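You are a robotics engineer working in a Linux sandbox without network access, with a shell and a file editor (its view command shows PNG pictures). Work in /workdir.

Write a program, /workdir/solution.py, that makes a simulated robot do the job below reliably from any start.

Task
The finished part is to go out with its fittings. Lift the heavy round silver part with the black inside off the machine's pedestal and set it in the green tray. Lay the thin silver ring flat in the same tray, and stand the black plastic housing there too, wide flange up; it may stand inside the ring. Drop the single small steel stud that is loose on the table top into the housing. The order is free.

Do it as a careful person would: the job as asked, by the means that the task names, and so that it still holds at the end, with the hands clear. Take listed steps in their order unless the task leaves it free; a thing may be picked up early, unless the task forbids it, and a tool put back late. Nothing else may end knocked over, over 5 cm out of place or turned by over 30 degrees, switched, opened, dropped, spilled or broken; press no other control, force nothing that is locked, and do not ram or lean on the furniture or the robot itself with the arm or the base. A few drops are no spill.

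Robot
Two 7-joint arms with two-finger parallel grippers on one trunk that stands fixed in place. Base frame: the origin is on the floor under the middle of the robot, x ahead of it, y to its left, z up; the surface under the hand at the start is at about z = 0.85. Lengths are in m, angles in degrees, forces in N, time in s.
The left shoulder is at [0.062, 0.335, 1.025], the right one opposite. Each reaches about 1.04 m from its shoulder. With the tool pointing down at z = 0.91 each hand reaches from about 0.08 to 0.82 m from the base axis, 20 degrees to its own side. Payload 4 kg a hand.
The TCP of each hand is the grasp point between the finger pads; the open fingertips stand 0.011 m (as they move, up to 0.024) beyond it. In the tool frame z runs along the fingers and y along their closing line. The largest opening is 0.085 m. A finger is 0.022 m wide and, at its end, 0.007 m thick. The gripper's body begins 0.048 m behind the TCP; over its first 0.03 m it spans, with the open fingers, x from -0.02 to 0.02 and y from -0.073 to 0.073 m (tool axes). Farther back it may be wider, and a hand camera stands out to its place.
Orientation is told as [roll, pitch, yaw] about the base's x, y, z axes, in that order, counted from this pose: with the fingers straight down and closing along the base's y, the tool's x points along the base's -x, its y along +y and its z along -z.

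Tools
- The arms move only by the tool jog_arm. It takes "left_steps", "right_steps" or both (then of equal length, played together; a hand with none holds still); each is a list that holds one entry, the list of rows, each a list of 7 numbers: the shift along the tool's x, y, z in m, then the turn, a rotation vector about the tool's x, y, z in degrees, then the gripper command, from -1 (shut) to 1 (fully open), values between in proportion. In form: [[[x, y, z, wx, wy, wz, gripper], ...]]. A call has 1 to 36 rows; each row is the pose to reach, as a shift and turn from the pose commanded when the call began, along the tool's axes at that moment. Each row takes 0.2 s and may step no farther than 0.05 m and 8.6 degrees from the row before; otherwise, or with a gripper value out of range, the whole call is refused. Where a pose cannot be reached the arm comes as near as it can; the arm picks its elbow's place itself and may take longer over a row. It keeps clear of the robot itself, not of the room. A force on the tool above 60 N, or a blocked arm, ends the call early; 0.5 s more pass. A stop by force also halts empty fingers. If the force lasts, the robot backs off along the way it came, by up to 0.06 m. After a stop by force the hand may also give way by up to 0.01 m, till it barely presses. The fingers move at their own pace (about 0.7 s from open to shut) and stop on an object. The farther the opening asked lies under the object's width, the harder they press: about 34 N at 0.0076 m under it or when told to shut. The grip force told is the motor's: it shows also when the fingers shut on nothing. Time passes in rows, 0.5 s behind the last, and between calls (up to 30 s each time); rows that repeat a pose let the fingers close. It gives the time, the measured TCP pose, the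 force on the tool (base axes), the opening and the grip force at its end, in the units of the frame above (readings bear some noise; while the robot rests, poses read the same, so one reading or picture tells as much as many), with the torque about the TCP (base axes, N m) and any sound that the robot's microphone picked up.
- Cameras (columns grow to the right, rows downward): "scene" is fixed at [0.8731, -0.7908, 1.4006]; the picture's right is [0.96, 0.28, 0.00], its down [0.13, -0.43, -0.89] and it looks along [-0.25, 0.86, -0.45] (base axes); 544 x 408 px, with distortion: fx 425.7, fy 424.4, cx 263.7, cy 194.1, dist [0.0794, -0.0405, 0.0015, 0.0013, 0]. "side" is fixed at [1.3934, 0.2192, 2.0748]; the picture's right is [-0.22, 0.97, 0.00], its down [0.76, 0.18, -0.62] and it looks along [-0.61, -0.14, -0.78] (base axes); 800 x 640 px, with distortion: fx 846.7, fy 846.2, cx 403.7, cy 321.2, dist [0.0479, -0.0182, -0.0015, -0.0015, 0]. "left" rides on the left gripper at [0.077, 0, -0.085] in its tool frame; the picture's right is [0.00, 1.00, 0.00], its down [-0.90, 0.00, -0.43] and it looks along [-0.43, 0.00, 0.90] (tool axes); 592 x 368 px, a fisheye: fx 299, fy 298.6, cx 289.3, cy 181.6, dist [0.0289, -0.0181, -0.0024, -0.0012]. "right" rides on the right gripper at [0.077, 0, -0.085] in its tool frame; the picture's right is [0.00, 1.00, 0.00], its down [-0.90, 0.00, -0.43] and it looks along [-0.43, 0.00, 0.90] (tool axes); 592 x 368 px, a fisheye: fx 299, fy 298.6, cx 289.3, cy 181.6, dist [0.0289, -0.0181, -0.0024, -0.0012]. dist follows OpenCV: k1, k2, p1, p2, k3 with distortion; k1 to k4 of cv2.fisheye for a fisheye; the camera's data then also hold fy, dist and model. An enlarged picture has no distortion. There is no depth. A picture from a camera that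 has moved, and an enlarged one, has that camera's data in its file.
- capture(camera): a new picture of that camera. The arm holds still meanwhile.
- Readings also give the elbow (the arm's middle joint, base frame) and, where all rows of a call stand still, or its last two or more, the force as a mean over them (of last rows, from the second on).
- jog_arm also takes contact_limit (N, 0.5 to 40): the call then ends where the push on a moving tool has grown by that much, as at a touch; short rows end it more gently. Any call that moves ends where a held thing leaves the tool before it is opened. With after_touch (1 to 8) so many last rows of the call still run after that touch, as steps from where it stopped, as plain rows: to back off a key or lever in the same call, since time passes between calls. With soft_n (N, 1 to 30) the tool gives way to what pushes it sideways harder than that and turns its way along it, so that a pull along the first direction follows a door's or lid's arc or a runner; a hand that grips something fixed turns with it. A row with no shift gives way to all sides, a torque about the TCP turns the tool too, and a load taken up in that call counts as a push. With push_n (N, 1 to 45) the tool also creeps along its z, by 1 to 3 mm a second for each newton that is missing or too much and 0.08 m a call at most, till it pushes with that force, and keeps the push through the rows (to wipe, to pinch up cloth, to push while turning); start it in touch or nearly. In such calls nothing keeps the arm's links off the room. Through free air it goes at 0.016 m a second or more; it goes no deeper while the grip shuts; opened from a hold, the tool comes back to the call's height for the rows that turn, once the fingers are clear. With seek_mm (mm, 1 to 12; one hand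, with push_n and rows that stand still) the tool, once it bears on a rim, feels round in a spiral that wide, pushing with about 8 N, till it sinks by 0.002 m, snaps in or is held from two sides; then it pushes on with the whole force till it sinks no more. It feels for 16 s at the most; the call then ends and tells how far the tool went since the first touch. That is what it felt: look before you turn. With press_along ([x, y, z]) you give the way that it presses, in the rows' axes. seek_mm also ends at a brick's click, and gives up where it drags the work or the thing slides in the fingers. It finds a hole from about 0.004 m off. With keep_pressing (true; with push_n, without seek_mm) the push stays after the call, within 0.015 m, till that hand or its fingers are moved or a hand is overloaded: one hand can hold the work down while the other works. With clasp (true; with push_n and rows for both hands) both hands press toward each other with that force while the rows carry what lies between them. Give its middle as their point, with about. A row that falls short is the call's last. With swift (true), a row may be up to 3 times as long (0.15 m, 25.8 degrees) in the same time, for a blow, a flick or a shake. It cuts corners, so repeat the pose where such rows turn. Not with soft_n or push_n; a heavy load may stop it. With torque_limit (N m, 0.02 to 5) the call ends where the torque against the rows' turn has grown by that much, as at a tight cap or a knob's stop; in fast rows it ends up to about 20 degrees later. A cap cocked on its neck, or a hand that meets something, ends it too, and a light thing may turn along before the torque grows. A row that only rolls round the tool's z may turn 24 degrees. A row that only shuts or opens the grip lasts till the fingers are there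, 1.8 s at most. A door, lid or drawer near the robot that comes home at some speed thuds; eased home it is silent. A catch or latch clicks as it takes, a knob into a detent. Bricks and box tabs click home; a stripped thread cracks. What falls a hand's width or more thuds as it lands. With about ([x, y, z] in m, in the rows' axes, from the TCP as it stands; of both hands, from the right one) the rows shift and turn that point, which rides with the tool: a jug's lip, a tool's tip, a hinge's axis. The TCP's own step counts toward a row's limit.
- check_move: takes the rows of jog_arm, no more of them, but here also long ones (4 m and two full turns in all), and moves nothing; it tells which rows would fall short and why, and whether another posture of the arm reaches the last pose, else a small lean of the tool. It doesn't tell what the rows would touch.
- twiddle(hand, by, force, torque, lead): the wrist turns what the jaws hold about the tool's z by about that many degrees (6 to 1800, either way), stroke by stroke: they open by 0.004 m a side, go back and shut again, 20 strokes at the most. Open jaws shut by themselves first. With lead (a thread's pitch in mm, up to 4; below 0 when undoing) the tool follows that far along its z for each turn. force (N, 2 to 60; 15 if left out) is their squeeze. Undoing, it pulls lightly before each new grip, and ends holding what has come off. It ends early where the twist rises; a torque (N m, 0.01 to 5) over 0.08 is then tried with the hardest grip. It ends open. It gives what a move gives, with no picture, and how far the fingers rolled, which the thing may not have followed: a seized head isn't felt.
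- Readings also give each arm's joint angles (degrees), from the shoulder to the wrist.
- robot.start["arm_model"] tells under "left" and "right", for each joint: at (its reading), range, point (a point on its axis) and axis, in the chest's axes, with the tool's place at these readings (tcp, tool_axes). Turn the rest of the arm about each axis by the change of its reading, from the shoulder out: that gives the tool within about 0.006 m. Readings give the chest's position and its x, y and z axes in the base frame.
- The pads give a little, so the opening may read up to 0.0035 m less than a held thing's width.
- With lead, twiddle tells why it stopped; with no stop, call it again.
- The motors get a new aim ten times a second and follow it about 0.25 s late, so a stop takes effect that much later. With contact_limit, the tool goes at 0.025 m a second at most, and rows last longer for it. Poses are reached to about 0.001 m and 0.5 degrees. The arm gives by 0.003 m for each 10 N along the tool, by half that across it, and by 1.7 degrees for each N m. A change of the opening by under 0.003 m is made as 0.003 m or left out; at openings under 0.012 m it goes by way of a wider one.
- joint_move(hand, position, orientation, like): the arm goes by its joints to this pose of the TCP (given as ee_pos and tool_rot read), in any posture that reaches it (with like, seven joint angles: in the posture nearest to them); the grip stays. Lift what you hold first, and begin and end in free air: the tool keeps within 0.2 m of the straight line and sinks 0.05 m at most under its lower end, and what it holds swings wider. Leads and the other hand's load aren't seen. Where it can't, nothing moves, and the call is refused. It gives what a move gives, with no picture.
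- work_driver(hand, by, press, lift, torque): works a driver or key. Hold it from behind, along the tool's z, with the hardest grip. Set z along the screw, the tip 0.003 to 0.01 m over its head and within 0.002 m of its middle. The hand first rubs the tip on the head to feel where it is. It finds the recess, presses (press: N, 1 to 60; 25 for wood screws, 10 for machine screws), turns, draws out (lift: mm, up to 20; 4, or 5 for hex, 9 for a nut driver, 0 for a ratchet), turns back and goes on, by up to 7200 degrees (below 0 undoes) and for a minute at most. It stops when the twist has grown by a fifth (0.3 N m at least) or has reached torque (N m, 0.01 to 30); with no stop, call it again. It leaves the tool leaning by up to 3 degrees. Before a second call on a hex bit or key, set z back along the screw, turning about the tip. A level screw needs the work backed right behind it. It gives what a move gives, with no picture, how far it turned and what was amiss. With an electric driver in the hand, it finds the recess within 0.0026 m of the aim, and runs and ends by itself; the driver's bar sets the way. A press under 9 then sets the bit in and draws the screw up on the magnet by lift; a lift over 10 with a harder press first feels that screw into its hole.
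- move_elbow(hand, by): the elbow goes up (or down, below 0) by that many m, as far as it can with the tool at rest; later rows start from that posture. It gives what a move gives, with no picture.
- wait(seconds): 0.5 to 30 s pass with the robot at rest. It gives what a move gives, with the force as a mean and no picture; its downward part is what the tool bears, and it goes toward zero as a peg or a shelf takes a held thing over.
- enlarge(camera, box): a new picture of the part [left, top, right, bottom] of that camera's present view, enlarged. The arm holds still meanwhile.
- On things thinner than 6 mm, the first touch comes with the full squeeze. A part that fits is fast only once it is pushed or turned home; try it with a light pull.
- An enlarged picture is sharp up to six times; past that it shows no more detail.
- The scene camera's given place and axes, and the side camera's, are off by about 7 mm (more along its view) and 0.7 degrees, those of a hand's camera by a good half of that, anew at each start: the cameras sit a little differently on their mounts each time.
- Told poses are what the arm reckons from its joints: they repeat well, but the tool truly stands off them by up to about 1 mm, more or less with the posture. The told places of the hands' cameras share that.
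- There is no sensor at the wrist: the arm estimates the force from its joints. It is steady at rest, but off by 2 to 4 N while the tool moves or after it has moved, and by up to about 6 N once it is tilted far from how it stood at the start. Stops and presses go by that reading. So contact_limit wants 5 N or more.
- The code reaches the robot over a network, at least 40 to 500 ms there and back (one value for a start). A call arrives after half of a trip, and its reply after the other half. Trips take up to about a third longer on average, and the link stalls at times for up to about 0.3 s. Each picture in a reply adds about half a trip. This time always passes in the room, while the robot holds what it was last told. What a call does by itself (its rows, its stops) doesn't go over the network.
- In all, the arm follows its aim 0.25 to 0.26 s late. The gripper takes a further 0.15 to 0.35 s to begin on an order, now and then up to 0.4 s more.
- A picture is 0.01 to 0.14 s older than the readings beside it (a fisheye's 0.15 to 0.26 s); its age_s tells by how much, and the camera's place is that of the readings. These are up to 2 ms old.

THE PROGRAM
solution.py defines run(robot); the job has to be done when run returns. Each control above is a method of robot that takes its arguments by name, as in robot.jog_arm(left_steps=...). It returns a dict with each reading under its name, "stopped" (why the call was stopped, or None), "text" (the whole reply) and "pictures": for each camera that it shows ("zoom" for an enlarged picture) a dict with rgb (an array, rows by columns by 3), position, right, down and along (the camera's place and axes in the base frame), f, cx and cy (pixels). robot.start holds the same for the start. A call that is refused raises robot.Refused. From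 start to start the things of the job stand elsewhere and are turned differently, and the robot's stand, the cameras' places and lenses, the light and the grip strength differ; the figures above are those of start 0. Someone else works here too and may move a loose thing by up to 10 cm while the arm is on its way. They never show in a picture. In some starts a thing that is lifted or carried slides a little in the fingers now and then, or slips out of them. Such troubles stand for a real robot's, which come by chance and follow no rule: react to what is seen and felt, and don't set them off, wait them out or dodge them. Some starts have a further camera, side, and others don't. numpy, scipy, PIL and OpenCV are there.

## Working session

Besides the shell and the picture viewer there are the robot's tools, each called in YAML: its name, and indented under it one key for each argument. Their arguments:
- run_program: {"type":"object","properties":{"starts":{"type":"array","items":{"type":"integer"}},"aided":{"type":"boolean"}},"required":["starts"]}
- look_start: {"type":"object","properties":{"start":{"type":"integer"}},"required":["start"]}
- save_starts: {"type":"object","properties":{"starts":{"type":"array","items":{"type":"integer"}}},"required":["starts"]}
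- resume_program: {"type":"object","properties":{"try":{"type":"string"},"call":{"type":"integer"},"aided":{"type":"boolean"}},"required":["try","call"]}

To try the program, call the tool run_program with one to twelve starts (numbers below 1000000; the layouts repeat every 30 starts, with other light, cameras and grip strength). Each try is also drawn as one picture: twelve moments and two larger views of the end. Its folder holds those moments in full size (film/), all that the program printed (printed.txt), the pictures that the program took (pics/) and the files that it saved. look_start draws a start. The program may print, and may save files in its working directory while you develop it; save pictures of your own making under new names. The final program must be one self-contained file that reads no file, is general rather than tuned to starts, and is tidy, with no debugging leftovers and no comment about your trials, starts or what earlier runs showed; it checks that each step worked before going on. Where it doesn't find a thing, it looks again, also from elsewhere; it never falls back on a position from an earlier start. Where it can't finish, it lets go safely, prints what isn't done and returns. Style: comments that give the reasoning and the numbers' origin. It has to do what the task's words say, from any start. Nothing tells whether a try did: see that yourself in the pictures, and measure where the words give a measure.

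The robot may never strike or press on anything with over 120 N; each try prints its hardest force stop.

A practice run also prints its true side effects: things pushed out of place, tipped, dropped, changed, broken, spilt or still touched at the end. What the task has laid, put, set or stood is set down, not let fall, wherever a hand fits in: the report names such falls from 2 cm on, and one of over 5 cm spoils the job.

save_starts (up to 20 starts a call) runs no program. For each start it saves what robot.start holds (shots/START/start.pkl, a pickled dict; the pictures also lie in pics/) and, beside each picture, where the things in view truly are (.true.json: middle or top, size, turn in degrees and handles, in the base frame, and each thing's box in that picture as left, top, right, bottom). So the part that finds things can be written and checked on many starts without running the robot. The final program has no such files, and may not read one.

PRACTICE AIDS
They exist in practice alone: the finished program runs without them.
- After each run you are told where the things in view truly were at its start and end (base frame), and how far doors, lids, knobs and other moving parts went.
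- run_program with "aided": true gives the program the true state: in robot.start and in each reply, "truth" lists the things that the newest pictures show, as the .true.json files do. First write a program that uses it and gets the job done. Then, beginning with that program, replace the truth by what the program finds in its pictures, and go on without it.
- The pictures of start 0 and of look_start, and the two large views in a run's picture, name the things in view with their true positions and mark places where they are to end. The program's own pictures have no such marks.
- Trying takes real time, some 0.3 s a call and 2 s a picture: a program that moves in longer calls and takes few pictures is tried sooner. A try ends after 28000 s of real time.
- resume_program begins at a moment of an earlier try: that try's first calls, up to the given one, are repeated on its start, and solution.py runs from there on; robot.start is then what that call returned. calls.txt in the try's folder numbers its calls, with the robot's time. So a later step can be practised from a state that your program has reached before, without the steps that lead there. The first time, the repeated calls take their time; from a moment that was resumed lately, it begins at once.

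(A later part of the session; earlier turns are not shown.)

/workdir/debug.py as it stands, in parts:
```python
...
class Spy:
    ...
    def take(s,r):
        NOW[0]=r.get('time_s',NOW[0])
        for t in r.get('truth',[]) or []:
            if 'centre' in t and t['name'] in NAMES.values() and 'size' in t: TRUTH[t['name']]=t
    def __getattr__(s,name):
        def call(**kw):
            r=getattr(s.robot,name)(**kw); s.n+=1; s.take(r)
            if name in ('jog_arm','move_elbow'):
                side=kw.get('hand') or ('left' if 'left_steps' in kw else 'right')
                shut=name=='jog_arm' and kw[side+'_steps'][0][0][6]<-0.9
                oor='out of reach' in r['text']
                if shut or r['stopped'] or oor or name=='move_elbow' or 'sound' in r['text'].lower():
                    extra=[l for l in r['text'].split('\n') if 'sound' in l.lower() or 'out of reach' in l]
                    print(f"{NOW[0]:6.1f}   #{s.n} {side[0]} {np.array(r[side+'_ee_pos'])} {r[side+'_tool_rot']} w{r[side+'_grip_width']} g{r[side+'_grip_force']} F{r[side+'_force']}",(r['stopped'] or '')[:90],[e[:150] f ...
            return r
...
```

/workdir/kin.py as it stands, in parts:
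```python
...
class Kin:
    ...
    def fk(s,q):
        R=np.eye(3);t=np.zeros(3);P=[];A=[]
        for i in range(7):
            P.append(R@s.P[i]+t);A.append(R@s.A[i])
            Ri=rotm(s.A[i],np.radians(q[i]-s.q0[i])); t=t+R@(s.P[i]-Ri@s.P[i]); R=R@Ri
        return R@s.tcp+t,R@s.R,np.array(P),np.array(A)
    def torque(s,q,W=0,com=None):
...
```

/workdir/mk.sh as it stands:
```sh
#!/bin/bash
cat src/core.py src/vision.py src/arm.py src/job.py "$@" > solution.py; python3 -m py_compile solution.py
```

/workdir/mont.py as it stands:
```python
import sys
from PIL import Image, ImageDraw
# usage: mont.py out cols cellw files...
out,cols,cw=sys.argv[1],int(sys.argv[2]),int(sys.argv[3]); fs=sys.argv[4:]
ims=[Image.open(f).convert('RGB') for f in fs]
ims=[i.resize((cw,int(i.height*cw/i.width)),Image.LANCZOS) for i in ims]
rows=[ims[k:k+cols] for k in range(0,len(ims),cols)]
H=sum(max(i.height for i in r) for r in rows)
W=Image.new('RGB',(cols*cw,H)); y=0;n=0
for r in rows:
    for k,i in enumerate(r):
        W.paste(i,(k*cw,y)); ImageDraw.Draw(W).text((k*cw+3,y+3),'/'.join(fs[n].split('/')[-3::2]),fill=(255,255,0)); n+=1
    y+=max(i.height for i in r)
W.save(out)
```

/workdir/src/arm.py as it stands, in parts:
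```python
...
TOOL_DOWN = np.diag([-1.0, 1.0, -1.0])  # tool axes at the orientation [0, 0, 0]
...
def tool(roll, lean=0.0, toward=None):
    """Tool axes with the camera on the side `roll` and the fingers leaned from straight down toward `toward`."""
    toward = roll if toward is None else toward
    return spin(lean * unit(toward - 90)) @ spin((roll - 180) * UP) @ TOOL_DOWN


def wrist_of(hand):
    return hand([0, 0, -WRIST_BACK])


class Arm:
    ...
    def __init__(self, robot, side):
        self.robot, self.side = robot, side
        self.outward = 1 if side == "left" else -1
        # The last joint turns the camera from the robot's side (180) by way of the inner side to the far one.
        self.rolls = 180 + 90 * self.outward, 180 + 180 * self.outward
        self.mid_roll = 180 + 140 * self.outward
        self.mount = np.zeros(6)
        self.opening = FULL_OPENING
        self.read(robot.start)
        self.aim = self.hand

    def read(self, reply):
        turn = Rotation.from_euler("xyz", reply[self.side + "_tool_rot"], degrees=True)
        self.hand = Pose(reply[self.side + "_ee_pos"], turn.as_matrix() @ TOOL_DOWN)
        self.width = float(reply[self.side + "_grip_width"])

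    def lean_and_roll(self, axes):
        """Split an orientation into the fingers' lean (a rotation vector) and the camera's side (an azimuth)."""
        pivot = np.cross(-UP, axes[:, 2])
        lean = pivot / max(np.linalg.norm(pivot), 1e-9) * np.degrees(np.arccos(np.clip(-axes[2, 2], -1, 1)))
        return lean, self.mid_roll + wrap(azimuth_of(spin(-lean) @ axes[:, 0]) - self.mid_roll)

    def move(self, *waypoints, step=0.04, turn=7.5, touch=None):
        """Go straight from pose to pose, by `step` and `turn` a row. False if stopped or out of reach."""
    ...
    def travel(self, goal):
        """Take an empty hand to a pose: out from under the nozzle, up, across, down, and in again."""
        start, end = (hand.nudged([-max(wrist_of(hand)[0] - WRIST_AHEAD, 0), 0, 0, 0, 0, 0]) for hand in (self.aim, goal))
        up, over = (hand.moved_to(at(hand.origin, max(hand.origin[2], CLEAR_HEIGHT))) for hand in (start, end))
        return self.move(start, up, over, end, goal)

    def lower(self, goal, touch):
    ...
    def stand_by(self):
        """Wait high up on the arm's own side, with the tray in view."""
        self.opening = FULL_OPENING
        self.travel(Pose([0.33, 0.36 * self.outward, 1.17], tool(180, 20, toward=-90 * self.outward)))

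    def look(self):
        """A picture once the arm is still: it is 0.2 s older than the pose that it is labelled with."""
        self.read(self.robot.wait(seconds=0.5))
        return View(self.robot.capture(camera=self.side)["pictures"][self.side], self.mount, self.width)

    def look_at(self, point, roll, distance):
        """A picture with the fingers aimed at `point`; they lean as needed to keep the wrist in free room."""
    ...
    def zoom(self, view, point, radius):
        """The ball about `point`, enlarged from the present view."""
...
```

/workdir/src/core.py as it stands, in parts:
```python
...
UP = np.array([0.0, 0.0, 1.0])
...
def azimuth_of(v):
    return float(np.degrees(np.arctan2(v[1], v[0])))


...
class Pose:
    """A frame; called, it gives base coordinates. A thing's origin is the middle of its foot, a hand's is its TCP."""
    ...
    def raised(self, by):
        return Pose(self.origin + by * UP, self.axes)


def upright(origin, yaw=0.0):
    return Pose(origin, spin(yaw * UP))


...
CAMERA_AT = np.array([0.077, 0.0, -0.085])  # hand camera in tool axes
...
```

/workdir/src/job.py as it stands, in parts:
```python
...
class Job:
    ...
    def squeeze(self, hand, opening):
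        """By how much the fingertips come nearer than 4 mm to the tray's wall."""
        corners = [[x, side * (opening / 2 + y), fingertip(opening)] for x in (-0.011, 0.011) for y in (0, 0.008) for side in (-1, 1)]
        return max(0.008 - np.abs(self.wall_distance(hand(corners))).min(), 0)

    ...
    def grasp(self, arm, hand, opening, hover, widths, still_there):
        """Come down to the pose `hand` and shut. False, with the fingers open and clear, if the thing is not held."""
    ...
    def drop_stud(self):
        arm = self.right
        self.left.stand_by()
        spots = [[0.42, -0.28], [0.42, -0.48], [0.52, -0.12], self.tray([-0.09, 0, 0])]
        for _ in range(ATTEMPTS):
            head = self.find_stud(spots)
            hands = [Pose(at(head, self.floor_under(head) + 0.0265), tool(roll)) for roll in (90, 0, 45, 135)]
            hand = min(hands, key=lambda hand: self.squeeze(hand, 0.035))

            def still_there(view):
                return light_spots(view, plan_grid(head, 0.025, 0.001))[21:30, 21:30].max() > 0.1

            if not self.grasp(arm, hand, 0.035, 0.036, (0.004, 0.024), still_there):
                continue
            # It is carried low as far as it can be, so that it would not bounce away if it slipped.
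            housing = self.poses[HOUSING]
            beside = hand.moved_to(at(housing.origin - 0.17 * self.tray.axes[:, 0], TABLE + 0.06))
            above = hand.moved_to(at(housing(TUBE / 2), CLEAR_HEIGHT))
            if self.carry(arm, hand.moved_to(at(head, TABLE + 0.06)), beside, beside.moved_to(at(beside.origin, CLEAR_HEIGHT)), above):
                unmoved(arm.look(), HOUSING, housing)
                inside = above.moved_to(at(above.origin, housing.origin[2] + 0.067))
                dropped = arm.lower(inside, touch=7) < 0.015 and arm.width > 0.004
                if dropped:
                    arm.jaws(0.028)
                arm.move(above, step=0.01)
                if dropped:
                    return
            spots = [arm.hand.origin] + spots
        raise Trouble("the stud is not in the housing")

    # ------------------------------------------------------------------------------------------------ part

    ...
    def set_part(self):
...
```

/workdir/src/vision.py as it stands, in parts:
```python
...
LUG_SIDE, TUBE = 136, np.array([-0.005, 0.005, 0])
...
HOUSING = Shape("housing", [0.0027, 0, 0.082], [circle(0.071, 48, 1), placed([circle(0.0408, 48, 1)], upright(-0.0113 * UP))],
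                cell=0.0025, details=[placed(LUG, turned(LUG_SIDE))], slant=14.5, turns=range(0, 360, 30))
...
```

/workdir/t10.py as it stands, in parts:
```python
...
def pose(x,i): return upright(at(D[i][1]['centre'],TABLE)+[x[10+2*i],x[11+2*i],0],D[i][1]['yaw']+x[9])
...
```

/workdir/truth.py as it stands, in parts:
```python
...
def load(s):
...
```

View /workdir/v/m.png

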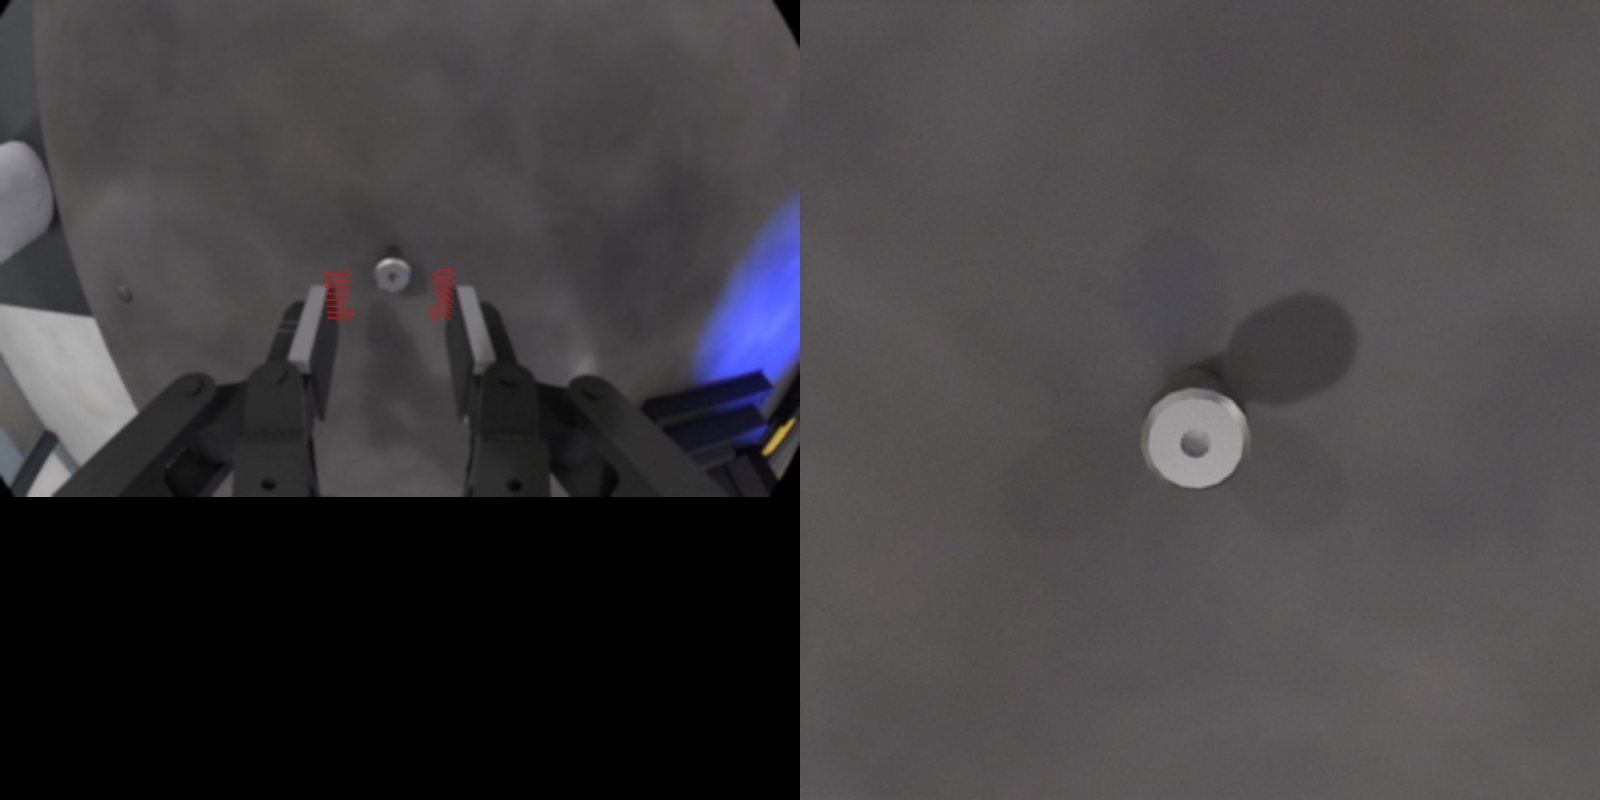

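```bash
cd /workdir && grep -n " 210\.\| 211\." runs/026_start0/calls.txt; python3 - <<'EOF'
p='src/job.py'; s=open(p).read()
s=s.replace("self.squeeze(hand, 0.035)","self.squeeze(hand, 0.05)").replace("self.grasp(arm, hand, 0.035, 0.036","self.grasp(arm, hand, 0.05, 0.036")
s=s.replace('''                arm.move(above, step=0.01)
                if dropped:
''','''                arm.move(above, step=0.01)
                if dropped:
                    arm.zoom(arm.look_at(housing(TUBE), 90, 0.2), housing(TUBE + 0.03 * UP), 0.06)
                    axes = tool(90, 25.5)
                    arm.travel(Pose(housing(TUBE) + 0.26 * UP - axes @ CAMERA_AT, axes))
                    arm.zoom(arm.look(), housing(TUBE + 0.02 * UP), 0.05)
''')
open(p,'w').write(s)
EOF
cat > x3.py <<'EOF'

def _run(robot):
    job=Job(robot)
    job.left.mount=np.array([0.0009,0.0007,-0.0057,-0.2584,0.2159,0.543]); job.right.mount=np.array([0.0002,0.0032,0.0022,0.0026,0.0814,0.2799])
    job.tray=upright([0.415,0.0011,0.85],89.9); job.poses[HOUSING]=upright([0.4217,0.086,0.854],25.9)
    try:
        job.drop_stud(); job.set_part()
    except Trouble as t: print(t)
    job.right.stand_by()
EOF
./mk.sh debug.py x3.py
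cat > pr.sh <<'EOF'
#!/bin/bash
cut -c1-260 runs/$1*/printed.txt | sed 's/stopped in row/ST/; s/ (\(left\|right\) hand)//; s/the force on the tool changed by as much as was asked.*/touch/; s/; the commanded.*//; s/   */ /g'
EOF
chmod +x pr.sh
```

```text
133:133 210.5 s wait
134:134 210.5 s capture
```

resume_program:
  try: "026_start0"
  call: 134
  aided: true

```text
start 0: the program ran to its end; ended at 295 s after 87 calls; force stops 0; side effects: none; picture: runs/027_start0/film.png
truly, at the start (base frame, m): round part middle [0.93, -0.135, 0.992], turned -90.0 degrees; outfeed tray top [0.415, 0.0, 0.854], turned -90.0 degrees; bezel ring middle [0.635, -0.253, 0.865], turned 176.0 degrees; plastic housing middle [0.488, 0.345, 0.9], turned -15.0 degrees; spare stud middle [0.395, -0.335, 0.86], turned -17.0 degrees; outfeed tray middle [0.415, 0.0, 0.862], turned -90.0 degrees
truly, at the end (base frame, m): round part middle [0.93, -0.135, 0.992], turned -90.0 degrees; outfeed tray top [0.415, 0.0, 0.854], turned -90.0 degrees; bezel ring middle [0.419, 0.083, 0.869], turned -120.0 degrees; plastic housing middle [0.418, 0.09, 0.904], turned -21.0 degrees; spare stud middle [0.431, -0.027, 0.86], turned -54.0 degrees
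truly, parts that move: first chain link turns from -4 (shut) to 46 (open) degrees: 1.5 at the start, 1.5 to 1.5 on the way, 1.5 at the end; second chain link turns from -4 (shut) to 46 (open) degrees: -1.7 at the start, -1.7 to -1.7 on the way, -1.7 at the end; third chain link turns from -4 (shut) to 46 (open) degrees: 44.4 at the start, 44.4 to 44.4 on the way, 44.4 at the end; eighth chain link turns from -4 (shut) to 46 (open) degrees: 0 at the start, 0 to 0 on the way, 0 at the end; ninth chain link turns from -4 (shut) to 46 (open) degrees: 0 at the start, 0 to 0 on the way, 0 at the end; fourth chain link turns from -4 (shut) to 46 (open) degrees: 45.6 at the start, 45.6 to 45.6 on the way, 45.6 at the end; seventh chain link turns from -4 (shut) to 46 (open) degrees: -0 at the start, -0 to -0 on the way, -0 at the end; tenth chain link turns from -4 (shut) to 46 (open) degrees: 0 at the start, 0 to 0 on the way, 0 at the end
.0852 g0.1 F[-0.2, 0.8, -0.2]  ['right hand out of reach, approached as far as the arm can: row 2 (row 2: joint 1 at its end (1 is at the shoulder); short by 0.009 m and 6.0 degrees)'] [175.3, -43.1, 97.4, 77.5, 50.1, 89.3, 4.1]
 277.7 stud stud: [0.664  0.0108 0.878 ] t0.0 y0.0 0.6352 | true [0.431,-0.027,0.860] t79 y-54.0
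 277.7 spot stud: [0.669  0.0088 0.862 ] t0.0 y0.0 0.5425 | true [0.431,-0.027,0.860] t79 y-54.0
 278.9   #67 r [ 0.4917 -0.0284  1.0536] [8.7, 4.4, -103.8] w0.0852 g0.1 F[-0.1, 1.2, -0.3]  ['right hand out of reach, approached as far as the arm can: row 1 (row 1: joint 1 at its end (1 is at the shoulder); short by 0.02 m and 3.0 degrees)'] [175.6, -45.3, 95.1, 77.5, 53.7, 90.4, 3.2]
 280.9   #71 r [ 0.4972 -0.0284  1.0522] [9.3, 5.3, -106.8] w0.0852 g0.1 F[-1.1, 0.9, -0.3]  ['right hand out of reach, approached as far as the arm can: row 1 (row 1: joint 1 at its end (1 is at the shoulder); short by 0.005 m and 3.0 degrees)'] [175.4, -44.9, 95.8, 77.8, 54.1, 89.1, 0.4]
 281.9 stud stud: [ 0.629  -0.0132  0.846 ] t0.0 y0.0 1.0586 | true [0.431,-0.027,0.860] t79 y-54.0
 283.5   #75 r [ 0.4865 -0.0302  1.0645] [6.7, 6.6, -119.6] w0.0852 g0.0 F[1.1, 0.8, 1.0]  ['right hand out of reach, approached as far as the arm can: row 3 (row 3: joint 1 at its end (1 is at the shoulder); short by 0.009 m and 6.0 degrees)'] [175.4, -42.1, 98.2, 76.6, 49.5, 89.2, -10.2]
 284.6 spot stud: [ 0.62   -0.0122  0.862 ] t0.0 y0.0 0.7568 | true [0.431,-0.027,0.860] t79 y-54.0
 285.6   #78 r [ 0.4959 -0.029   1.0583] [8.0, 6.8, -116.7] w0.0852 g0.1 F[0.1, 0.8, -0.6]  ['right hand out of reach, approached as far as the arm can: row 1 (row 1: joint 1 at its end (1 is at the shoulder); short by 0.008 m and 3.0 degrees)'] [175.3, -44.6, 95.4, 77.0, 53.6, 90.0, -9.1]
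 287.7   #82 r [ 0.5013 -0.0292  1.0561] [8.1, 7.5, -120.6] w0.0852 g0.1 F[-0.7, 0.1, -0.8]  ['right hand out of reach, approached as far as the arm can: row 1 (row 1: joint 1 at its end (1 is at the shoulder); short by 0.004 m and 2.0 degrees)'] [175.4, -45.7, 94.5, 77.0, 55.4, 90.5, -13.6]
 288.8 stud stud: [0.66   0.0098 0.87  ] t0.0 y0.0 0.5908 | true [0.431,-0.027,0.860] t79 y-54.0
 290.4   #86 r [ 0.5016 -0.0283  1.0551] [7.8, 7.9, -120.1] w0.0504 g0.1 F[-1.2, 0.6, -1.6]  ['right hand out of reach, approached as far as the arm can: row 1 (row 1: joint 1 at its end (1 is at the shoulder); short by 0.011 m and 5.0 degrees)'] [175.0, -45.9, 94.2, 77.3, 55.4, 90.0, -13.2]
the stud is not in the housing
```

```bash
cd /workdir && ./pr.sh 027 | head -24 | sed 's/right hand out of reach, approached as far as the arm can//'
```

```text
 221.9 spot stud: [ 0.396 -0.334 0.862] t0.0 y0.0 0.3189 | true [0.395,-0.335,0.860] t0 y-17.0
 229.5 stud stud: [ 0.394 -0.333 0.864] t0.0 y0.0 0.3694 | true [0.395,-0.335,0.860] t0 y-17.0
 239.1 #18 r [ 0.3941 -0.3329 0.8762] [-0.1, -0.1, -90.0] w0.0132 g34.0 F[-0.1, 0.4, 1.1] 
 245.9 #19 r [ 0.422 -0.0322 1.0001] [0.2, 0.3, -90.2] w0.0132 g33.7 F[-2.9, 0.8, 0.0] [': row 30 (row 30: joint 1 at its end (1 is at the shoulder); short by 0.005 m and 0.0 degrees'] [175.3, -52.2
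 247.5 #20 r [ 0.4218 -0.0327 1.0334] [-0.1, 0.3, -90.1] w0.0852 g0.1 F[0.3, 1.4, 0.2] [': row 1 (row 1: joint 1 at its end (1 is at the shoulder); short by 0.008 m and 0.0 degrees)'] [175.5, -47.5, 
 248.5 spot stud: [0.661 0.0008 0.862 ] t0.0 y0.0 0.5906 | true [0.431,-0.027,0.860] t79 y-54.0
 249.7 #23 r [ 0.431 -0.0321 1.0315] [1.3, 0.6, -90.1] w0.0852 g0.1 F[-0.6, 1.4, -0.2] [': row 1 (row 1: joint 1 at its end (1 is at the shoulder); short by 0.028 m and 4.0 degrees)'] [175.3, -45.0,
 251.9 #27 r [ 0.4415 -0.0312 1.029 ] [2.9, 1.3, -95.9] w0.0852 g0.0 F[-2.7, 0.7, 0.0] [': row 2 (row 2: joint 1 at its end (1 is at the shoulder); short by 0.012 m and 6.0 degrees)'] [175.0, -46.2, 
 253.0 stud stud: [0.694 0.0148 0.874 ] t0.0 y0.0 0.8316 | true [0.431,-0.027,0.860] t79 y-54.0
 254.6 #31 r [ 0.4433 -0.0307 1.0288] [2.9, 1.3, -95.8] w0.0504 g0.1 F[-2.8, 0.9, -0.3] [': row 1 (row 1: joint 1 at its end (1 is at the shoulder); short by 0.03 m and 3.0 degrees)'] [175.2, -46.3, 
 255.9 #32 r [ 0.4388 -0.0326 1.0498] [2.4, 1.1, -94.8] w0.0852 g0.2 F[-2.0, 0.8, -0.6] [': row 1 (row 1: joint 1 at its end (1 is at the shoulder); short by 0.01 m and 1.0 degrees)'] [175.4, -43.1, 
 257.0 spot stud: [0.663 0.0018 0.862 ] t0.0 y0.0 0.5727 | true [0.431,-0.027,0.860] t79 y-54.0
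 258.1 #35 r [ 0.4532 -0.0313 1.0457] [4.3, 1.8, -94.3] w0.0852 g0.2 F[-1.4, 1.2, -0.1] [': row 1 (row 1: joint 1 at its end (1 is at the shoulder); short by 0.021 m and 3.0 degrees)'] [175.1, -44.4,
 260.3 #39 r [ 0.4643 -0.0299 1.0425] [5.7, 2.5, -100.0] w0.0852 g0.1 F[-1.3, 1.9, 0.7] [': row 2 (row 2: joint 1 at its end (1 is at the shoulder); short by 0.011 m and 6.0 degrees)'] [175.4, -44.2,
 261.4 stud stud: [0.694 0.0178 0.872 ] t0.0 y0.0 0.7602 | true [0.431,-0.027,0.860] t79 y-54.0
 263.0 #43 r [ 0.4639 -0.0291 1.0415] [5.8, 2.5, -100.0] w0.0504 g0.1 F[-0.7, 1.7, 0.6] [': row 1 (row 1: joint 1 at its end (1 is at the shoulder); short by 0.02 m and 4.0 degrees)'] [175.4, -47.3, 
 264.1 #44 r [ 0.4502 -0.0331 1.0681] [3.8, 2.1, -96.8] w0.0852 g0.1 F[-0.4, 1.8, -1.0] [': row 2 (row 2: joint 1 at its end (1 is at the shoulder); short by 0.03 m and 4.0 degrees)'] [175.2, -45.5, 
 265.2 spot stud: [0.663 0.0028 0.862 ] t0.0 y0.0 0.5221 | true [0.431,-0.027,0.860] t79 y-54.0
 266.3 #47 r [ 0.4604 -0.0312 1.0632] [5.3, 2.2, -96.3] w0.0852 g0.1 F[-0.6, 3.2, -1.0] [': row 1 (row 1: joint 1 at its end (1 is at the shoulder); short by 0.024 m and 3.0 degrees)'] [175.5, -43.7,
 268.3 #51 r [ 0.4675 -0.0308 1.0615] [5.9, 3.0, -100.0] w0.0852 g0.1 F[0.3, 1.8, -0.8] [': row 1 (row 1: joint 1 at its end (1 is at the shoulder); short by 0.005 m and 2.0 degrees)'] [175.3, -43.4,
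 269.4 stud stud: [ 0.623 -0.0032 0.87 ] t0.0 y0.0 0.8296 | true [0.431,-0.027,0.860] t79 y-54.0
 271.0 #55 r [ 0.4681 -0.0302 1.0591] [5.9, 3.0, -99.5] w0.0504 g0.1 F[-0.3, 1.0, -0.2] [': row 1 (row 1: joint 1 at its end (1 is at the shoulder); short by 0.02 m and 4.0 degrees)'] [175.3, -44.1, 
 272.3 #56 r [ 0.4639 -0.031 1.0664] [5.5, 2.8, -99.0] w0.0852 g0.0 F[0.0, 1.6, 0.0] [': row 1 (row 1: joint 1 at its end (1 is at the shoulder); short by 0.017 m and 3.0 degrees)'] [175.4, -43.7, 9
 273.4 spot stud: [ 0.624 -0.0112 0.862 ] t0.0 y0.0 0.5732 | true [0.431,-0.027,0.860] t79 y-54.0
```

```bash
cd /workdir && cat kin.py | head -60; python3 - <<'EOF'
import pickle,numpy as np
s=pickle.load(open('/workdir/shots/0/start.pkl','rb'))
for side in ('left','right'):
    m=s['arm_model'][side]
    print(side,{k:v for k,v in m.items() if k!='joints'})
    for j in m['joints']: print('  ',j)
for k in range(0,30,3):
    s=pickle.load(open(f'/workdir/shots/{k}/start.pkl','rb')); print(k,s['left_joint angles'],s['left_ee_pos'],s['right_joint angles'],s['right_ee_pos'])
EOF
```

```text
import numpy as np
from scipy.spatial.transform import Rotation as Rot
def rotm(a,t):
    K=np.array([[0,-a[2],a[1]],[a[2],0,-a[0]],[-a[1],a[0],0]]); return np.eye(3)+np.sin(t)*K+(1-np.cos(t))*K@K
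class Kin:
    def __init__(s,start,side):
        m=start['arm_model'][side]; c=np.array(start['chest position'])
        s.q0=np.array(m['at']); s.P=np.array(m['point'])+c; s.A=np.array(m['axis']); s.A/=np.linalg.norm(s.A,axis=1)[:,None]
        s.tcp=np.array(m['tcp'])+c; s.R=np.array(m['tool_axes']).T; s.range=np.array(m['range'])
    def fk(s,q):
        R=np.eye(3);t=np.zeros(3);P=[];A=[]
        for i in range(7):
            P.append(R@s.P[i]+t);A.append(R@s.A[i])
            Ri=rotm(s.A[i],np.radians(q[i]-s.q0[i])); t=t+R@(s.P[i]-Ri@s.P[i]); R=R@Ri
        return R@s.tcp+t,R@s.R,np.array(P),np.array(A)
    def torque(s,q,W=0,com=None):
        p,R,P,A=s.fk(q); sh,el,wr=P[1],P[3],P[5]
        u1=(el-sh)/np.linalg.norm(el-sh);u2=(wr-el)/np.linalg.norm(wr-el);u3=R[:,2]
        M=[(1.1636,sh+0.0996*u1,1),(1.1636,sh+0.328*u1,2),(0.9302,el+0.0755*u2,3),(0.6781,el+0.272*u2,4),(0.6781,wr+0.045*u3,5),(0.5,wr+0.136*u3,6),(0.9,wr+0.217*u3,6),(W/9.81,p if com is None else com,6)]
        tau=np.zeros(7)
        for m,c,j in M:
            for i in range(j+1): tau[i]+=np.cross(c-P[i],[0,0,-9.81*m])@A[i]
        return tau
left {'at': [23.62, 0.83, -5.77, 77.71, 0.09, 101.44, 150.67], 'range': [[-175.0, 175.0], [-126.0, 126.0], [-175.0, 175.0], [2.0, 145.0], [-175.0, 175.0], [-117.0, 117.0], [-175.0, 175.0]], 'point': [[0.06, 0.33, -0.1284], [0.0622, 0.3349, 0.0], [0.0675, 0.3395, 0.2104], [0.0672, 0.3328, 0.4207], [0.242, 0.227, 0.4622], [0.3324, 0.176, 0.4832], [0.3324, 0.1758, 0.3157]], 'axis': [[0.0, 0.0, -1.0], [0.4007, 0.9162, 0.0], [0.0133, -0.0058, 0.9999], [0.4907, 0.8713, -0.0015], [0.8541, -0.4807, 0.1987], [0.4905, 0.8715, 0.0], [0.0004, -0.0002, -1.0]], 'slides': [False, False, False, False, False, False, False], 'tcp': [0.3325, 0.1757, 0.1737], 'tool_axes': [[-1.0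, 0.0008, -0.0004], [0.0008, 1.0, -0.0002], [0.0004, -0.0002, -1.0]]}Traceback (most recent call last):
  File "<stdin>", line 6, in <module>
KeyError: 'joints'
```

```bash
cd /workdir && python3 - <<'EOF'
import pickle,numpy as np
s=pickle.load(open('/workdir/shots/0/start.pkl','rb'))
m=s['arm_model']['right']; print(m['axis'])
for k in range(0,30):
    s=pickle.load(open(f'/workdir/shots/{k}/start.pkl','rb')); print(k,np.round(s['left_joint angles']).astype(int).tolist(),np.round(s['left_ee_pos'],2),np.round(s['right_joint angles']).astype(int).tolist(),np.round(s['right_ee_pos'],2)) if k%3==0 else 0
EOF
./pr.sh 027 | sed -n 4p | cut -c150-; sed -n 4p runs/027_start0/printed.txt | cut -c200-
```

```text
[[0.0, 0.0, 1.0], [-0.5273, 0.8497, 0.0], [-0.0621, -0.0385, -0.9973], [-0.5359, 0.8443, 0.0007], [-0.8265, -0.5244, -0.2049], [-0.5356, 0.8445, -0.0008], [-0.001, 0.0004, 1.0]]
0 [24, 1, -6, 78, 0, 101, 151] [0.33 0.18 1.2 ] [32, 4, -1, 74, 0, 102, 148] [ 0.35 -0.15  1.2 ]
3 [28, 6, -6, 72, 1, 102, 146] [0.35 0.14 1.2 ] [41, -2, 14, 73, 0, 108, 153] [ 0.32 -0.2   1.24]
6 [2, 4, -13, 79, 1, 98, 165] [0.39 0.25 1.18] [31, 5, -2, 71, 0, 104, 147] [ 0.35 -0.14  1.21]
9 [30, 8, -6, 67, 1, 106, 144] [0.35 0.12 1.22] [119, -13, 89, 77, 14, 103, 152] [ 0.38 -0.25  1.2 ]
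12 [28, 1, 0, 72, 0, 108, 151] [0.33 0.18 1.23] [33, 5, 0, 77, 0, 98, 146] [ 0.35 -0.13  1.18]
15 [-33, 12, -63, 76, 11, 99, 152] [0.4  0.23 1.18] [33, 10, -5, 67, 1, 103, 143] [ 0.36 -0.1   1.2 ]
18 [-39, 13, -70, 76, 12, 99, 152] [0.39 0.24 1.18] [-15, 25, 35, 53, -14, 105, -137] [ 0.46 -0.59  1.18]
21 [28, 1, -1, 75, 0, 104, 151] [0.33 0.18 1.21] [28, 3, -4, 80, 0, 98, 149] [ 0.34 -0.16  1.18]
24 [34, 5, 1, 77, 0, 98, 146] [0.35 0.14 1.18] [21, 1, -9, 81, 0, 98, 150] [ 0.34 -0.17  1.18]
27 [25, 5, -8, 69, 1, 106, 147] [0.34 0.15 1.22] [32, 5, -1, 78, 0, 98, 147] [ 0.35 -0.14  1.18]
ow 30 (row 30: joint 1 at its end (1 is at the shoulder); short by 0.005 m and 0.0 degrees'] [175.3, -52.2
e shoulder); short by 0.005 m and 0.0 degrees'] [175.3, -52.2, 88.8, 86.5, 52.5, 92.8, 6.5]
```

```bash
cd /workdir && python3 - <<'EOF'
p='src/arm.py'; s=open(p).read()
s=s.replace('''        self.width = float(reply[self.side + "_grip_width"])
''','''        self.width = float(reply[self.side + "_grip_width"])
        self.joints = reply[self.side + "_joint angles"]
''')
s=s.replace('''        return self.move(start, up, over, end, goal)
''','''        if not self.move(start, up, over):
            self.move(self.aim.raised(0.03))
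            self.straighten()
            self.move(over)
        self.straighten()
        return self.move(end, goal)

    def straighten(self):
        """With the elbow above the shoulder, joints 1 and 3 trade turns till one of them is at its end. So the arm is
        put back in its plain posture, where joint 1 points to the wrist and joints 3 and 5 are straight."""
        if abs(self.joints[2]) < 30 and abs(self.joints[4]) < 90:
            return
        heading = azimuth_of(wrist_of(self.aim) - self.shoulder)
        roll = self.lean_and_roll(self.aim.axes)[1]
        like = [-self.outward * heading, 20, 0, self.joints[3], 0, 70, 180 - self.outward * (roll - 180 - heading)]
        turn = Rotation.from_matrix(self.aim.axes @ TOOL_DOWN).as_euler("xyz", degrees=True)
        try:
            reply = self.robot.joint_move(hand=self.side, position=self.aim.origin.tolist(), orientation=turn.tolist(), like=like)
        except self.robot.Refused:
            return
        self.read(reply)
        if reply["stopped"]:
            self.aim = self.hand
''')
s=s.replace('''        self.mount = np.zeros(6)
''','''        self.shoulder = np.array([0.062, 0.335 * self.outward, 1.025])
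        self.mount = np.zeros(6)
''')
open(p,'w').write(s)
p='debug.py'; s=open(p).read()
s=s.replace('''            r=getattr(s.robot,name)(**kw); s.n+=1; s.take(r)
''','''            try: r=getattr(s.robot,name)(**kw)
            except s.robot.Refused as e: print('REFUSED',name,e); raise
            s.n+=1; s.take(r)
            if name=='joint_move': print(f"{NOW[0]:6.1f} #{s.n} jm",kw['hand'][0],np.round(kw['position'],2),np.round(s.j.get(kw['hand'],0)),'->',np.round(r[kw['hand']+'_joint angles']),r['stopped'] or '',np.round((np.array(r[kw['hand']+'_ee_pos'])-kw['position'])*1000,1))
            for h in ('left','right'):
                if h+'_joint angles' in r: s.j[h]=r[h+'_joint angles']
''').replace("s.n=0;","s.n=0; s.j={};").replace("r[side+'_joint angles'] if oor or name=='move_elbow' else ''","np.round(r[side+'_joint angles']).astype(int).tolist()").replace("[e[:150] for e in extra]","[e.replace('hand out of reach, approached as far as the arm can','OOR')[:150] for e in extra]")
open(p,'w').write(s)
EOF
./mk.sh debug.py x3.py
```

```text
(no output)
```

resume_program:
  try: "026_start0"
  call: 134
  aided: true

```text
start 0: the program ran to its end; ended at 371 s after 87 calls; force stops 0; side effects: none; picture: runs/028_start0/film.png
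truly, at the start (base frame, m): round part middle [0.93, -0.135, 0.992], turned -90.0 degrees; outfeed tray top [0.415, 0.0, 0.854], turned -90.0 degrees; bezel ring middle [0.635, -0.253, 0.865], turned 176.0 degrees; plastic housing middle [0.488, 0.345, 0.9], turned -15.0 degrees; spare stud middle [0.395, -0.335, 0.86], turned -17.0 degrees; outfeed tray middle [0.415, 0.0, 0.862], turned -90.0 degrees
truly, at the end (base frame, m): round part middle [0.847, -0.133, 0.989], turned -82.0 degrees; outfeed tray top [0.415, 0.0, 0.854], turned -90.0 degrees; bezel ring middle [0.419, 0.083, 0.869], turned -120.0 degrees; plastic housing middle [0.418, 0.09, 0.904], turned -21.0 degrees; spare stud middle [0.421, 0.075, 0.864], turned 10.0 degrees
truly, parts that move: third chain link turns from -4 (shut) to 46 (open) degrees: 44.4 at the start, 44.4 to 45.4 on the way, 45.4 at the end; second chain link turns from -4 (shut) to 46 (open) degrees: -1.7 at the start, -4 to -1.7 on the way, -4 at the end; fourth chain link turns from -4 (shut) to 46 (open) degrees: 45.6 at the start, 45.6 to 45.6 on the way, 45.6 at the end; first chain link turns from -4 (shut) to 46 (open) degrees: 1.5 at the start, 1.5 to 2.7 on the way, 2.7 at the end; fifth chain link turns from -4 (shut) to 46 (open) degrees: 45.6 at the start, 45.6 to 45.6 on the way, 45.6 at the end; sixth chain link turns from -4 (shut) to 46 (open) degrees: 44.5 at the start, 44.5 to 44.7 on the way, 44.7 at the end; seventh chain link turns from -4 (shut) to 46 (open) degrees: -0 at the start, -0 to -0 on the way, -0 at the end; last chain link turns from -4 (shut) to 46 (open) degrees: -0 at the start, -0 to -0 on the way, -0 at the end
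-5, 74, -98, 60, 120, 82, -60]
 303.8   #57 r [ 0.8273 -0.145   1.0265] [-0.3, 47.5, 174.4] w0.0616 g33.1 F[6.9, 3.9, -6.3]   [-7, 73, -98, 66, 120, 83, -64]
 305.4   #58 r [ 0.8063 -0.147   1.0406] [-0.4, 47.3, 174.4] w0.0612 g32.7 F[4.3, 5.6, -5.8]   [-8, 72, -100, 70, 119, 86, -66]
 306.8   #59 r [ 0.7842 -0.1504  1.0456] [0.1, 47.1, 175.0] w0.03 g1.7 F[-0.3, 1.1, 0.7] stopped in row 4 (right hand): the held thing left the tool; the commanded pose is now the  [-10, 70, -100, 74, 118, 88, -68]
 308.1   #60 r [ 0.7643 -0.1527  1.0444] [0.1, 47.0, 175.1] w0.0 g26.7 F[-1.2, 0.3, 0.0]   [-12, 70, -100, 78, 117, 89, -71]
 309.6   #61 r [ 0.7447 -0.1547  1.0443] [0.2, 47.0, 175.2] w0.0 g26.2 F[-2.4, -0.7, 0.1]   [-13, 69, -101, 83, 116, 91, -73]
 313.4   #62 r [ 0.63   -0.1564  1.0446] [-0.3, 47.0, -150.4] w0.0 g26.3 F[0.0, 1.2, 1.6]   [-32, 75, -118, 106, 103, 80, -48]
 316.5   #63 r [ 0.6301 -0.1559  1.0444] [0.0, 46.9, -149.9] w0.0 g26.4 F[-1.0, 0.7, 0.5]   [-37, 32, -68, 106, 60, 21, -34]
 317.6 in hand round part: [ 0.6135 -0.1692  1.0278] t29.4 y-58.6 0.3774 | true [0.847,-0.133,0.989] t12 y-82.0
 320.6   #67 r [ 0.6307 -0.1559  0.9121] [-0.1, 46.9, -149.9] w0.0 g26.3 F[-2.4, -0.3, 1.9]   [8, 30, -1, 117, 51, -19, -34]
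 326.8   #68 r [ 0.4309 -0.0846  0.9181] [0.3, 47.1, -88.5] w0.0 g26.7 F[-1.4, -0.1, 1.4]   [-12, 31, -20, 117, 123, -46, -48]
 327.9 watch green tray: [0.4158 0.0061 0.85  ] t0.0 y90.2 0 0.1844 0.2167 | true [0.415,0.000,0.862] t0 y-90.0
 329.3 in hand round part: [ 0.4435 -0.1224  0.9311] t49.0 y128.5 0.35 | true [0.847,-0.133,0.989] t12 y-82.0
 331.0   #74 r [ 0.4323 -0.0469  0.8969] [0.1, 47.1, -88.3] w0.0 g26.6 F[-1.8, -2.3, 1.9]   [-8, 35, -22, 117, 119, -40, -47]
 333.4   #75 r [ 0.4322 -0.0467  0.8784] [0.3, 47.2, -88.1] w0.0 g25.7 F[0.3, -2.2, 0.8] stopped in row 9 (right hand): the force on the tool changed by as much as was asked; the   [-8, 38, -23, 118, 117, -38, -43]
REFUSED joint_move it found no way there; nothing moved
 343.8 sighting round part: [0.4452 0.0515 0.8867] t10.2 y65.3 0.4083 | true [0.847,-0.133,0.989] t12 y-82.0
 361.8 #82 jm r [ 0.41 -0.09  1.17] [  76.   28.   78.   65.  152. -107.  -99.] -> [ 32.  17.  -3.  64.   1. 100.  55.]  [-0.   0.2  0.3]
 362.9 sighting round part: [0.4497 0.052  0.898 ] t40.0 y22.7 0.4337 | true [0.847,-0.133,0.989] t12 y-82.0
the round part was not found
 370.7 #86 jm r [ 0.33 -0.36  1.17] [ 88. -39.  59.  90.  16. 100. 152.] -> [ 89. -39.  58.  90.  16. 100. 151.]  [0.6 0.4 0.3]
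```

```bash
cd /workdir && ./pr.sh 028 | head -34
```

```text
 218.0 #3 jm l [0.33 0.36 1.17] [ 85. -36. 62. 90. 13. 99. 157.] -> [ 86. -36. 61. 90. 14. 99. 156.] [ 0.8 -0.1 -0.1]
 227.7 #5 jm r [ 0.42 -0.28 1.12] [130. -13. 110. 87. 12. 89. 70.] -> [ 8. 7. 0. 86. 0. 88. 82.] [ 0.3 -0.3 0.4]
 228.8 spot stud: [ 0.394 -0.334 0.862] t0.0 y0.0 0.3254 | true [0.395,-0.335,0.860] t0 y-17.0
 237.6 stud stud: [ 0.395 -0.333 0.87 ] t0.0 y0.0 0.3846 | true [0.395,-0.335,0.860] t0 y-17.0
 247.9 #23 r [ 0.395 -0.333 0.8768] [-0.1, -0.2, -90.1] w0.0132 g34.1 F[-2.8, 0.6, -0.4] [0, 18, 1, 121, 0, 41, 91]
 255.7 #24 r [0.4196 0.0588 0.9998] [-0.1, 0.1, -90.1] w0.0132 g33.6 F[-1.3, 0.8, -0.8] [44, 32, -5, 71, 3, 77, 41]
 256.6 #25 r [0.4184 0.0871 1.0002] [-0.1, 0.1, -90.1] w0.0132 g33.6 F[0.7, 1.3, -0.8] [46, 35, -5, 66, 3, 79, 39]
 257.7 unmoved housing: [0.4238 0.0858 0.854 ] t0.0 y25.9 0.77 0.0022 | true [0.418,0.090,0.904] t0 y-21.0
 262.6 #28 r [0.4187 0.0874 0.9209] [-0.1, 0.2, -90.1] w0.0132 g34.1 F[-0.1, 1.4, 0.4] [46, 39, -6, 75, 4, 67, 38]
 279.4 sighting round part: [ 0.9309 -0.1353 0.962 ] t0.0 y71.7 0.6083 | true [0.930,-0.135,0.992] t0 y-90.0
 282.7 sighting round part: [ 0.931 -0.1355 0.962 ] t0.0 y71.8 0.85 | true [0.930,-0.135,0.992] t0 y-90.0
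 282.7 pedestal round part: [ 0.9303 -0.1359 0.962 ] t0.0 y-168.0 | true [0.930,-0.135,0.992] t0 y-90.0
 289.5 #48 r [ 0.8212 -0.1357 1.0802] [0.3, 47.0, 175.2] w0.0691 g0.1 F[-1.5, -0.3, 0.0] [-4, 69, -101, 59, 118, 86, -59]
 294.3 #50 r [ 0.9244 -0.1361 1.0125] [0.0, 47.2, 174.9] w0.0691 g0.3 F[-2.4, 1.0, 3.1] ST 12: touch
 295.8 #51 r [ 0.9239 -0.1358 1.0142] [0.0, 47.2, 174.9] w0.0616 g33.7 F[-1.3, 0.1, 5.0] [5, 76, -97, 33, 121, 71, -46]
 297.0 #52 r [ 0.9241 -0.1358 1.0142] [0.1, 46.6, 174.9] w0.0616 g33.4 F[-3.2, 0.3, -3.4] [6, 76, -97, 32, 120, 71, -45]
 298.4 #53 r [ 0.9044 -0.1373 1.0178] [-0.3, 46.7, 174.6] w0.0616 g33.0 F[-1.5, 1.2, -5.2] [2, 75, -96, 41, 119, 74, -50]
 299.7 #54 r [ 0.8848 -0.14 1.0171] [-0.5, 46.2, 174.5] w0.0616 g33.4 F[-0.9, 0.9, -6.4] [-1, 75, -97, 48, 120, 77, -53]
 301.1 #55 r [ 0.8644 -0.1414 1.016 ] [0.1, 46.0, 175.1] w0.0616 g33.2 F[-3.4, 1.0, -7.5] [-3, 74, -97, 54, 119, 79, -57]
 302.4 #56 r [ 0.8449 -0.1436 1.0129] [0.3, 45.9, 175.1] w0.0616 g32.8 F[-2.5, 1.5, -9.7] [-5, 74, -98, 60, 120, 82, -60]
 303.8 #57 r [ 0.8273 -0.145 1.0265] [-0.3, 47.5, 174.4] w0.0616 g33.1 F[6.9, 3.9, -6.3] [-7, 73, -98, 66, 120, 83, -64]
 305.4 #58 r [ 0.8063 -0.147 1.0406] [-0.4, 47.3, 174.4] w0.0612 g32.7 F[4.3, 5.6, -5.8] [-8, 72, -100, 70, 119, 86, -66]
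 306.8 #59 r [ 0.7842 -0.1504 1.0456] [0.1, 47.1, 175.0] w0.03 g1.7 F[-0.3, 1.1, 0.7] ST 4: the held thing left the tool
 308.1 #60 r [ 0.7643 -0.1527 1.0444] [0.1, 47.0, 175.1] w0.0 g26.7 F[-1.2, 0.3, 0.0] [-12, 70, -100, 78, 117, 89, -71]
 309.6 #61 r [ 0.7447 -0.1547 1.0443] [0.2, 47.0, 175.2] w0.0 g26.2 F[-2.4, -0.7, 0.1] [-13, 69, -101, 83, 116, 91, -73]
 313.4 #62 r [ 0.63 -0.1564 1.0446] [-0.3, 47.0, -150.4] w0.0 g26.3 F[0.0, 1.2, 1.6] [-32, 75, -118, 106, 103, 80, -48]
 316.5 #63 r [ 0.6301 -0.1559 1.0444] [0.0, 46.9, -149.9] w0.0 g26.4 F[-1.0, 0.7, 0.5] [-37, 32, -68, 106, 60, 21, -34]
 317.6 in hand round part: [ 0.6135 -0.1692 1.0278] t29.4 y-58.6 0.3774 | true [0.847,-0.133,0.989] t12 y-82.0
 320.6 #67 r [ 0.6307 -0.1559 0.9121] [-0.1, 46.9, -149.9] w0.0 g26.3 F[-2.4, -0.3, 1.9] [8, 30, -1, 117, 51, -19, -34]
 326.8 #68 r [ 0.4309 -0.0846 0.9181] [0.3, 47.1, -88.5] w0.0 g26.7 F[-1.4, -0.1, 1.4] [-12, 31, -20, 117, 123, -46, -48]
 327.9 watch green tray: [0.4158 0.0061 0.85 ] t0.0 y90.2 0 0.1844 0.2167 | true [0.415,0.000,0.862] t0 y-90.0
 329.3 in hand round part: [ 0.4435 -0.1224 0.9311] t49.0 y128.5 0.35 | true [0.847,-0.133,0.989] t12 y-82.0
 331.0 #74 r [ 0.4323 -0.0469 0.8969] [0.1, 47.1, -88.3] w0.0 g26.6 F[-1.8, -2.3, 1.9] [-8, 35, -22, 117, 119, -40, -47]
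 333.4 #75 r [ 0.4322 -0.0467 0.8784] [0.3, 47.2, -88.1] w0.0 g25.7 F[0.3, -2.2, 0.8] ST 9: touch
```

```bash
cd /workdir && cat > t19.py <<'EOF'
import pickle,numpy as np
from kin import *
from scipy.optimize import least_squares
exec(open('src/core.py').read()); exec(open('src/arm.py').read())
np.set_printoptions(precision=2,suppress=True,linewidth=200)
K=Kin(pickle.load(open('shots/0/start.pkl','rb')),'right')
for tag,q in (('017 .904 no',[39.1,75.1,103.8,43.9,-90.8,63.8,1.8]),('017 .884 no',[42.6,75.3,105.0,50.7,-91.6,64.7,5.8]),('017 .864 no',[45.9,74.8,104.7,57.1,-91.3,64.6,9.7]),('017 .844 yes',[48.7,74.2,106.3,62.7,-92.5,65.8,13.0]),
  ('028 .864 no',[-3,74,-97,54,119,79,-57]),('028 .845 no',[-5,74,-98,60,120,82,-60]),('028 .827 ?',[-7,73,-98,66,120,83,-64]),('028 .806',[-8,72,-100,70,119,86,-66])):
    print(tag,K.torque(q,0)[1:4],K.torque(q,14)[1:6],K.fk(q)[2][3])
def ik(pose,q0,ez):
    def f(q):
        p,R,P,A=K.fk(q); return np.r_[(p-pose.origin)*100,Rotation.from_matrix(R@pose.axes.T).as_rotvec()*10,(P[3][2]-ez)*30]
    r=least_squares(f,q0); return r.x,r.cost
for y in (-0.085,-0.135,-0.185):
 for x in (0.92,0.88,0.86):
  for way,lean in ((-5,47),(13,47),(30,47),(-25,47),(-5,52)):
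    o=f"{x} {y} way{way} lean{lean}"
    for ez in (1.2,1.12,1.05):
        q,c=ik(Pose([x,y,1.02],tool(way,lean)),[45,75,105,57,-91,64,10],ez); o+=f" | {K.torque(q,14)[1]:.1f}"+('*' if c>0.05 else '')
    q,c=ik(Pose([x,y,1.02],tool(way,lean)),[-3,74,-97,54,119,79,-57],1.1); o+=f" | out {K.torque(q,14)[1]:.1f}"
    if y==-0.135 or (way,lean)==(-5,47): print(o)
EOF
python3 t19.py; python3 mont.py v/m.png 3 600 runs/028_start0/film/$(ls runs/028_start0/film | tail -1) $(ls runs/028_start0/pics/*zoom.png | sed -n '3,4p'); ls runs/028_start0/film
```

```text
017 .904 no [26.87 -7.28  0.11] [ 37.75 -12.29   0.17   0.17   5.22] [ 0.39 -0.08  1.13]
017 .884 no [25.95 -8.04  0.36] [ 36.26 -13.52   0.55   0.42   5.19] [ 0.37 -0.06  1.13]
017 .864 no [24.98 -8.65  0.86] [ 34.71 -14.51   1.37   0.71   5.15] [ 0.35 -0.05  1.13]
017 .844 yes [24.02 -9.05  1.15] [ 33.23 -15.16   1.81   1.05   5.12] [ 0.34 -0.03  1.13]
028 .864 no [26.04  6.78  1.11] [37.12 10.08  1.38 -4.22  2.87] [ 0.46 -0.36  1.15]
028 .845 no [25.24  7.28  1.24] [35.93 10.86  1.56 -4.46  2.56] [ 0.46 -0.38  1.15]
028 .827 ? [24.32  7.74  1.63] [34.63 11.65  2.16 -4.7   2.35] [ 0.46 -0.39  1.15]
028 .806 [23.5   7.92  1.77] [33.4  11.99  2.32 -4.73  2.23] [ 0.45 -0.4   1.16]
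0.92 -0.085 way-5 lean47 | 40.4 | 40.4 | 41.7 | out 41.9
0.88 -0.085 way-5 lean47 | 36.8 | 37.1 | 38.6 | out 39.7
0.86 -0.085 way-5 lean47 | 35.1 | 35.6 | 37.1 | out 38.6
0.92 -0.135 way-5 lean47 | 38.9 | 39.1 | 40.6 | out 41.0
0.92 -0.135 way13 lean47 | 38.7 | 39.0 | 40.3 | out 40.0
0.92 -0.135 way30 lean47 | 39.9 | 40.3 | 41.2 | out 40.1
0.92 -0.135 way-25 lean47 | 40.9* | 41.3* | 41.3* | out 41.4
0.92 -0.135 way-5 lean52 | 37.6 | 37.7 | 38.9 | out 40.2
0.88 -0.135 way-5 lean47 | 35.4 | 35.9 | 37.4 | out 38.6
0.88 -0.135 way13 lean47 | 35.5 | 36.2 | 37.4 | out 37.3
0.88 -0.135 way30 lean47 | 37.0 | 37.5 | 38.6 | out 37.1
0.88 -0.135 way-25 lean47 | 38.0 | 38.1 | 40.1 | out 40.4
0.88 -0.135 way-5 lean52 | 34.3 | 34.6 | 35.9 | out 37.8
0.86 -0.135 way-5 lean47 | 33.8 | 34.5 | 35.9 | out 37.5
0.86 -0.135 way13 lean47 | 34.0 | 34.8 | 36.1 | out 36.1
0.86 -0.135 way30 lean47 | 35.6 | 36.2 | 37.4 | out 35.8
0.86 -0.135 way-25 lean47 | 36.1 | 36.3 | 38.0 | out 39.5
0.86 -0.135 way-5 lean52 | 32.7 | 33.2 | 34.5 | out 36.7
0.92 -0.185 way-5 lean47 | 37.8 | 38.1 | 39.5 | out 40.1
0.88 -0.185 way-5 lean47 | 34.5 | 35.1 | 36.5 | out 37.7
0.86 -0.185 way-5 lean47 | 32.9 | 33.7 | 35.1 | out 36.5
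00_210s.png
01_222s.png
02_236s.png
03_256s.png
04_269s.png
05_283s.png
06_283s.png
07_298s.png
08_317s.png
09_333s.png
10_362s.png
11_371s.png
```

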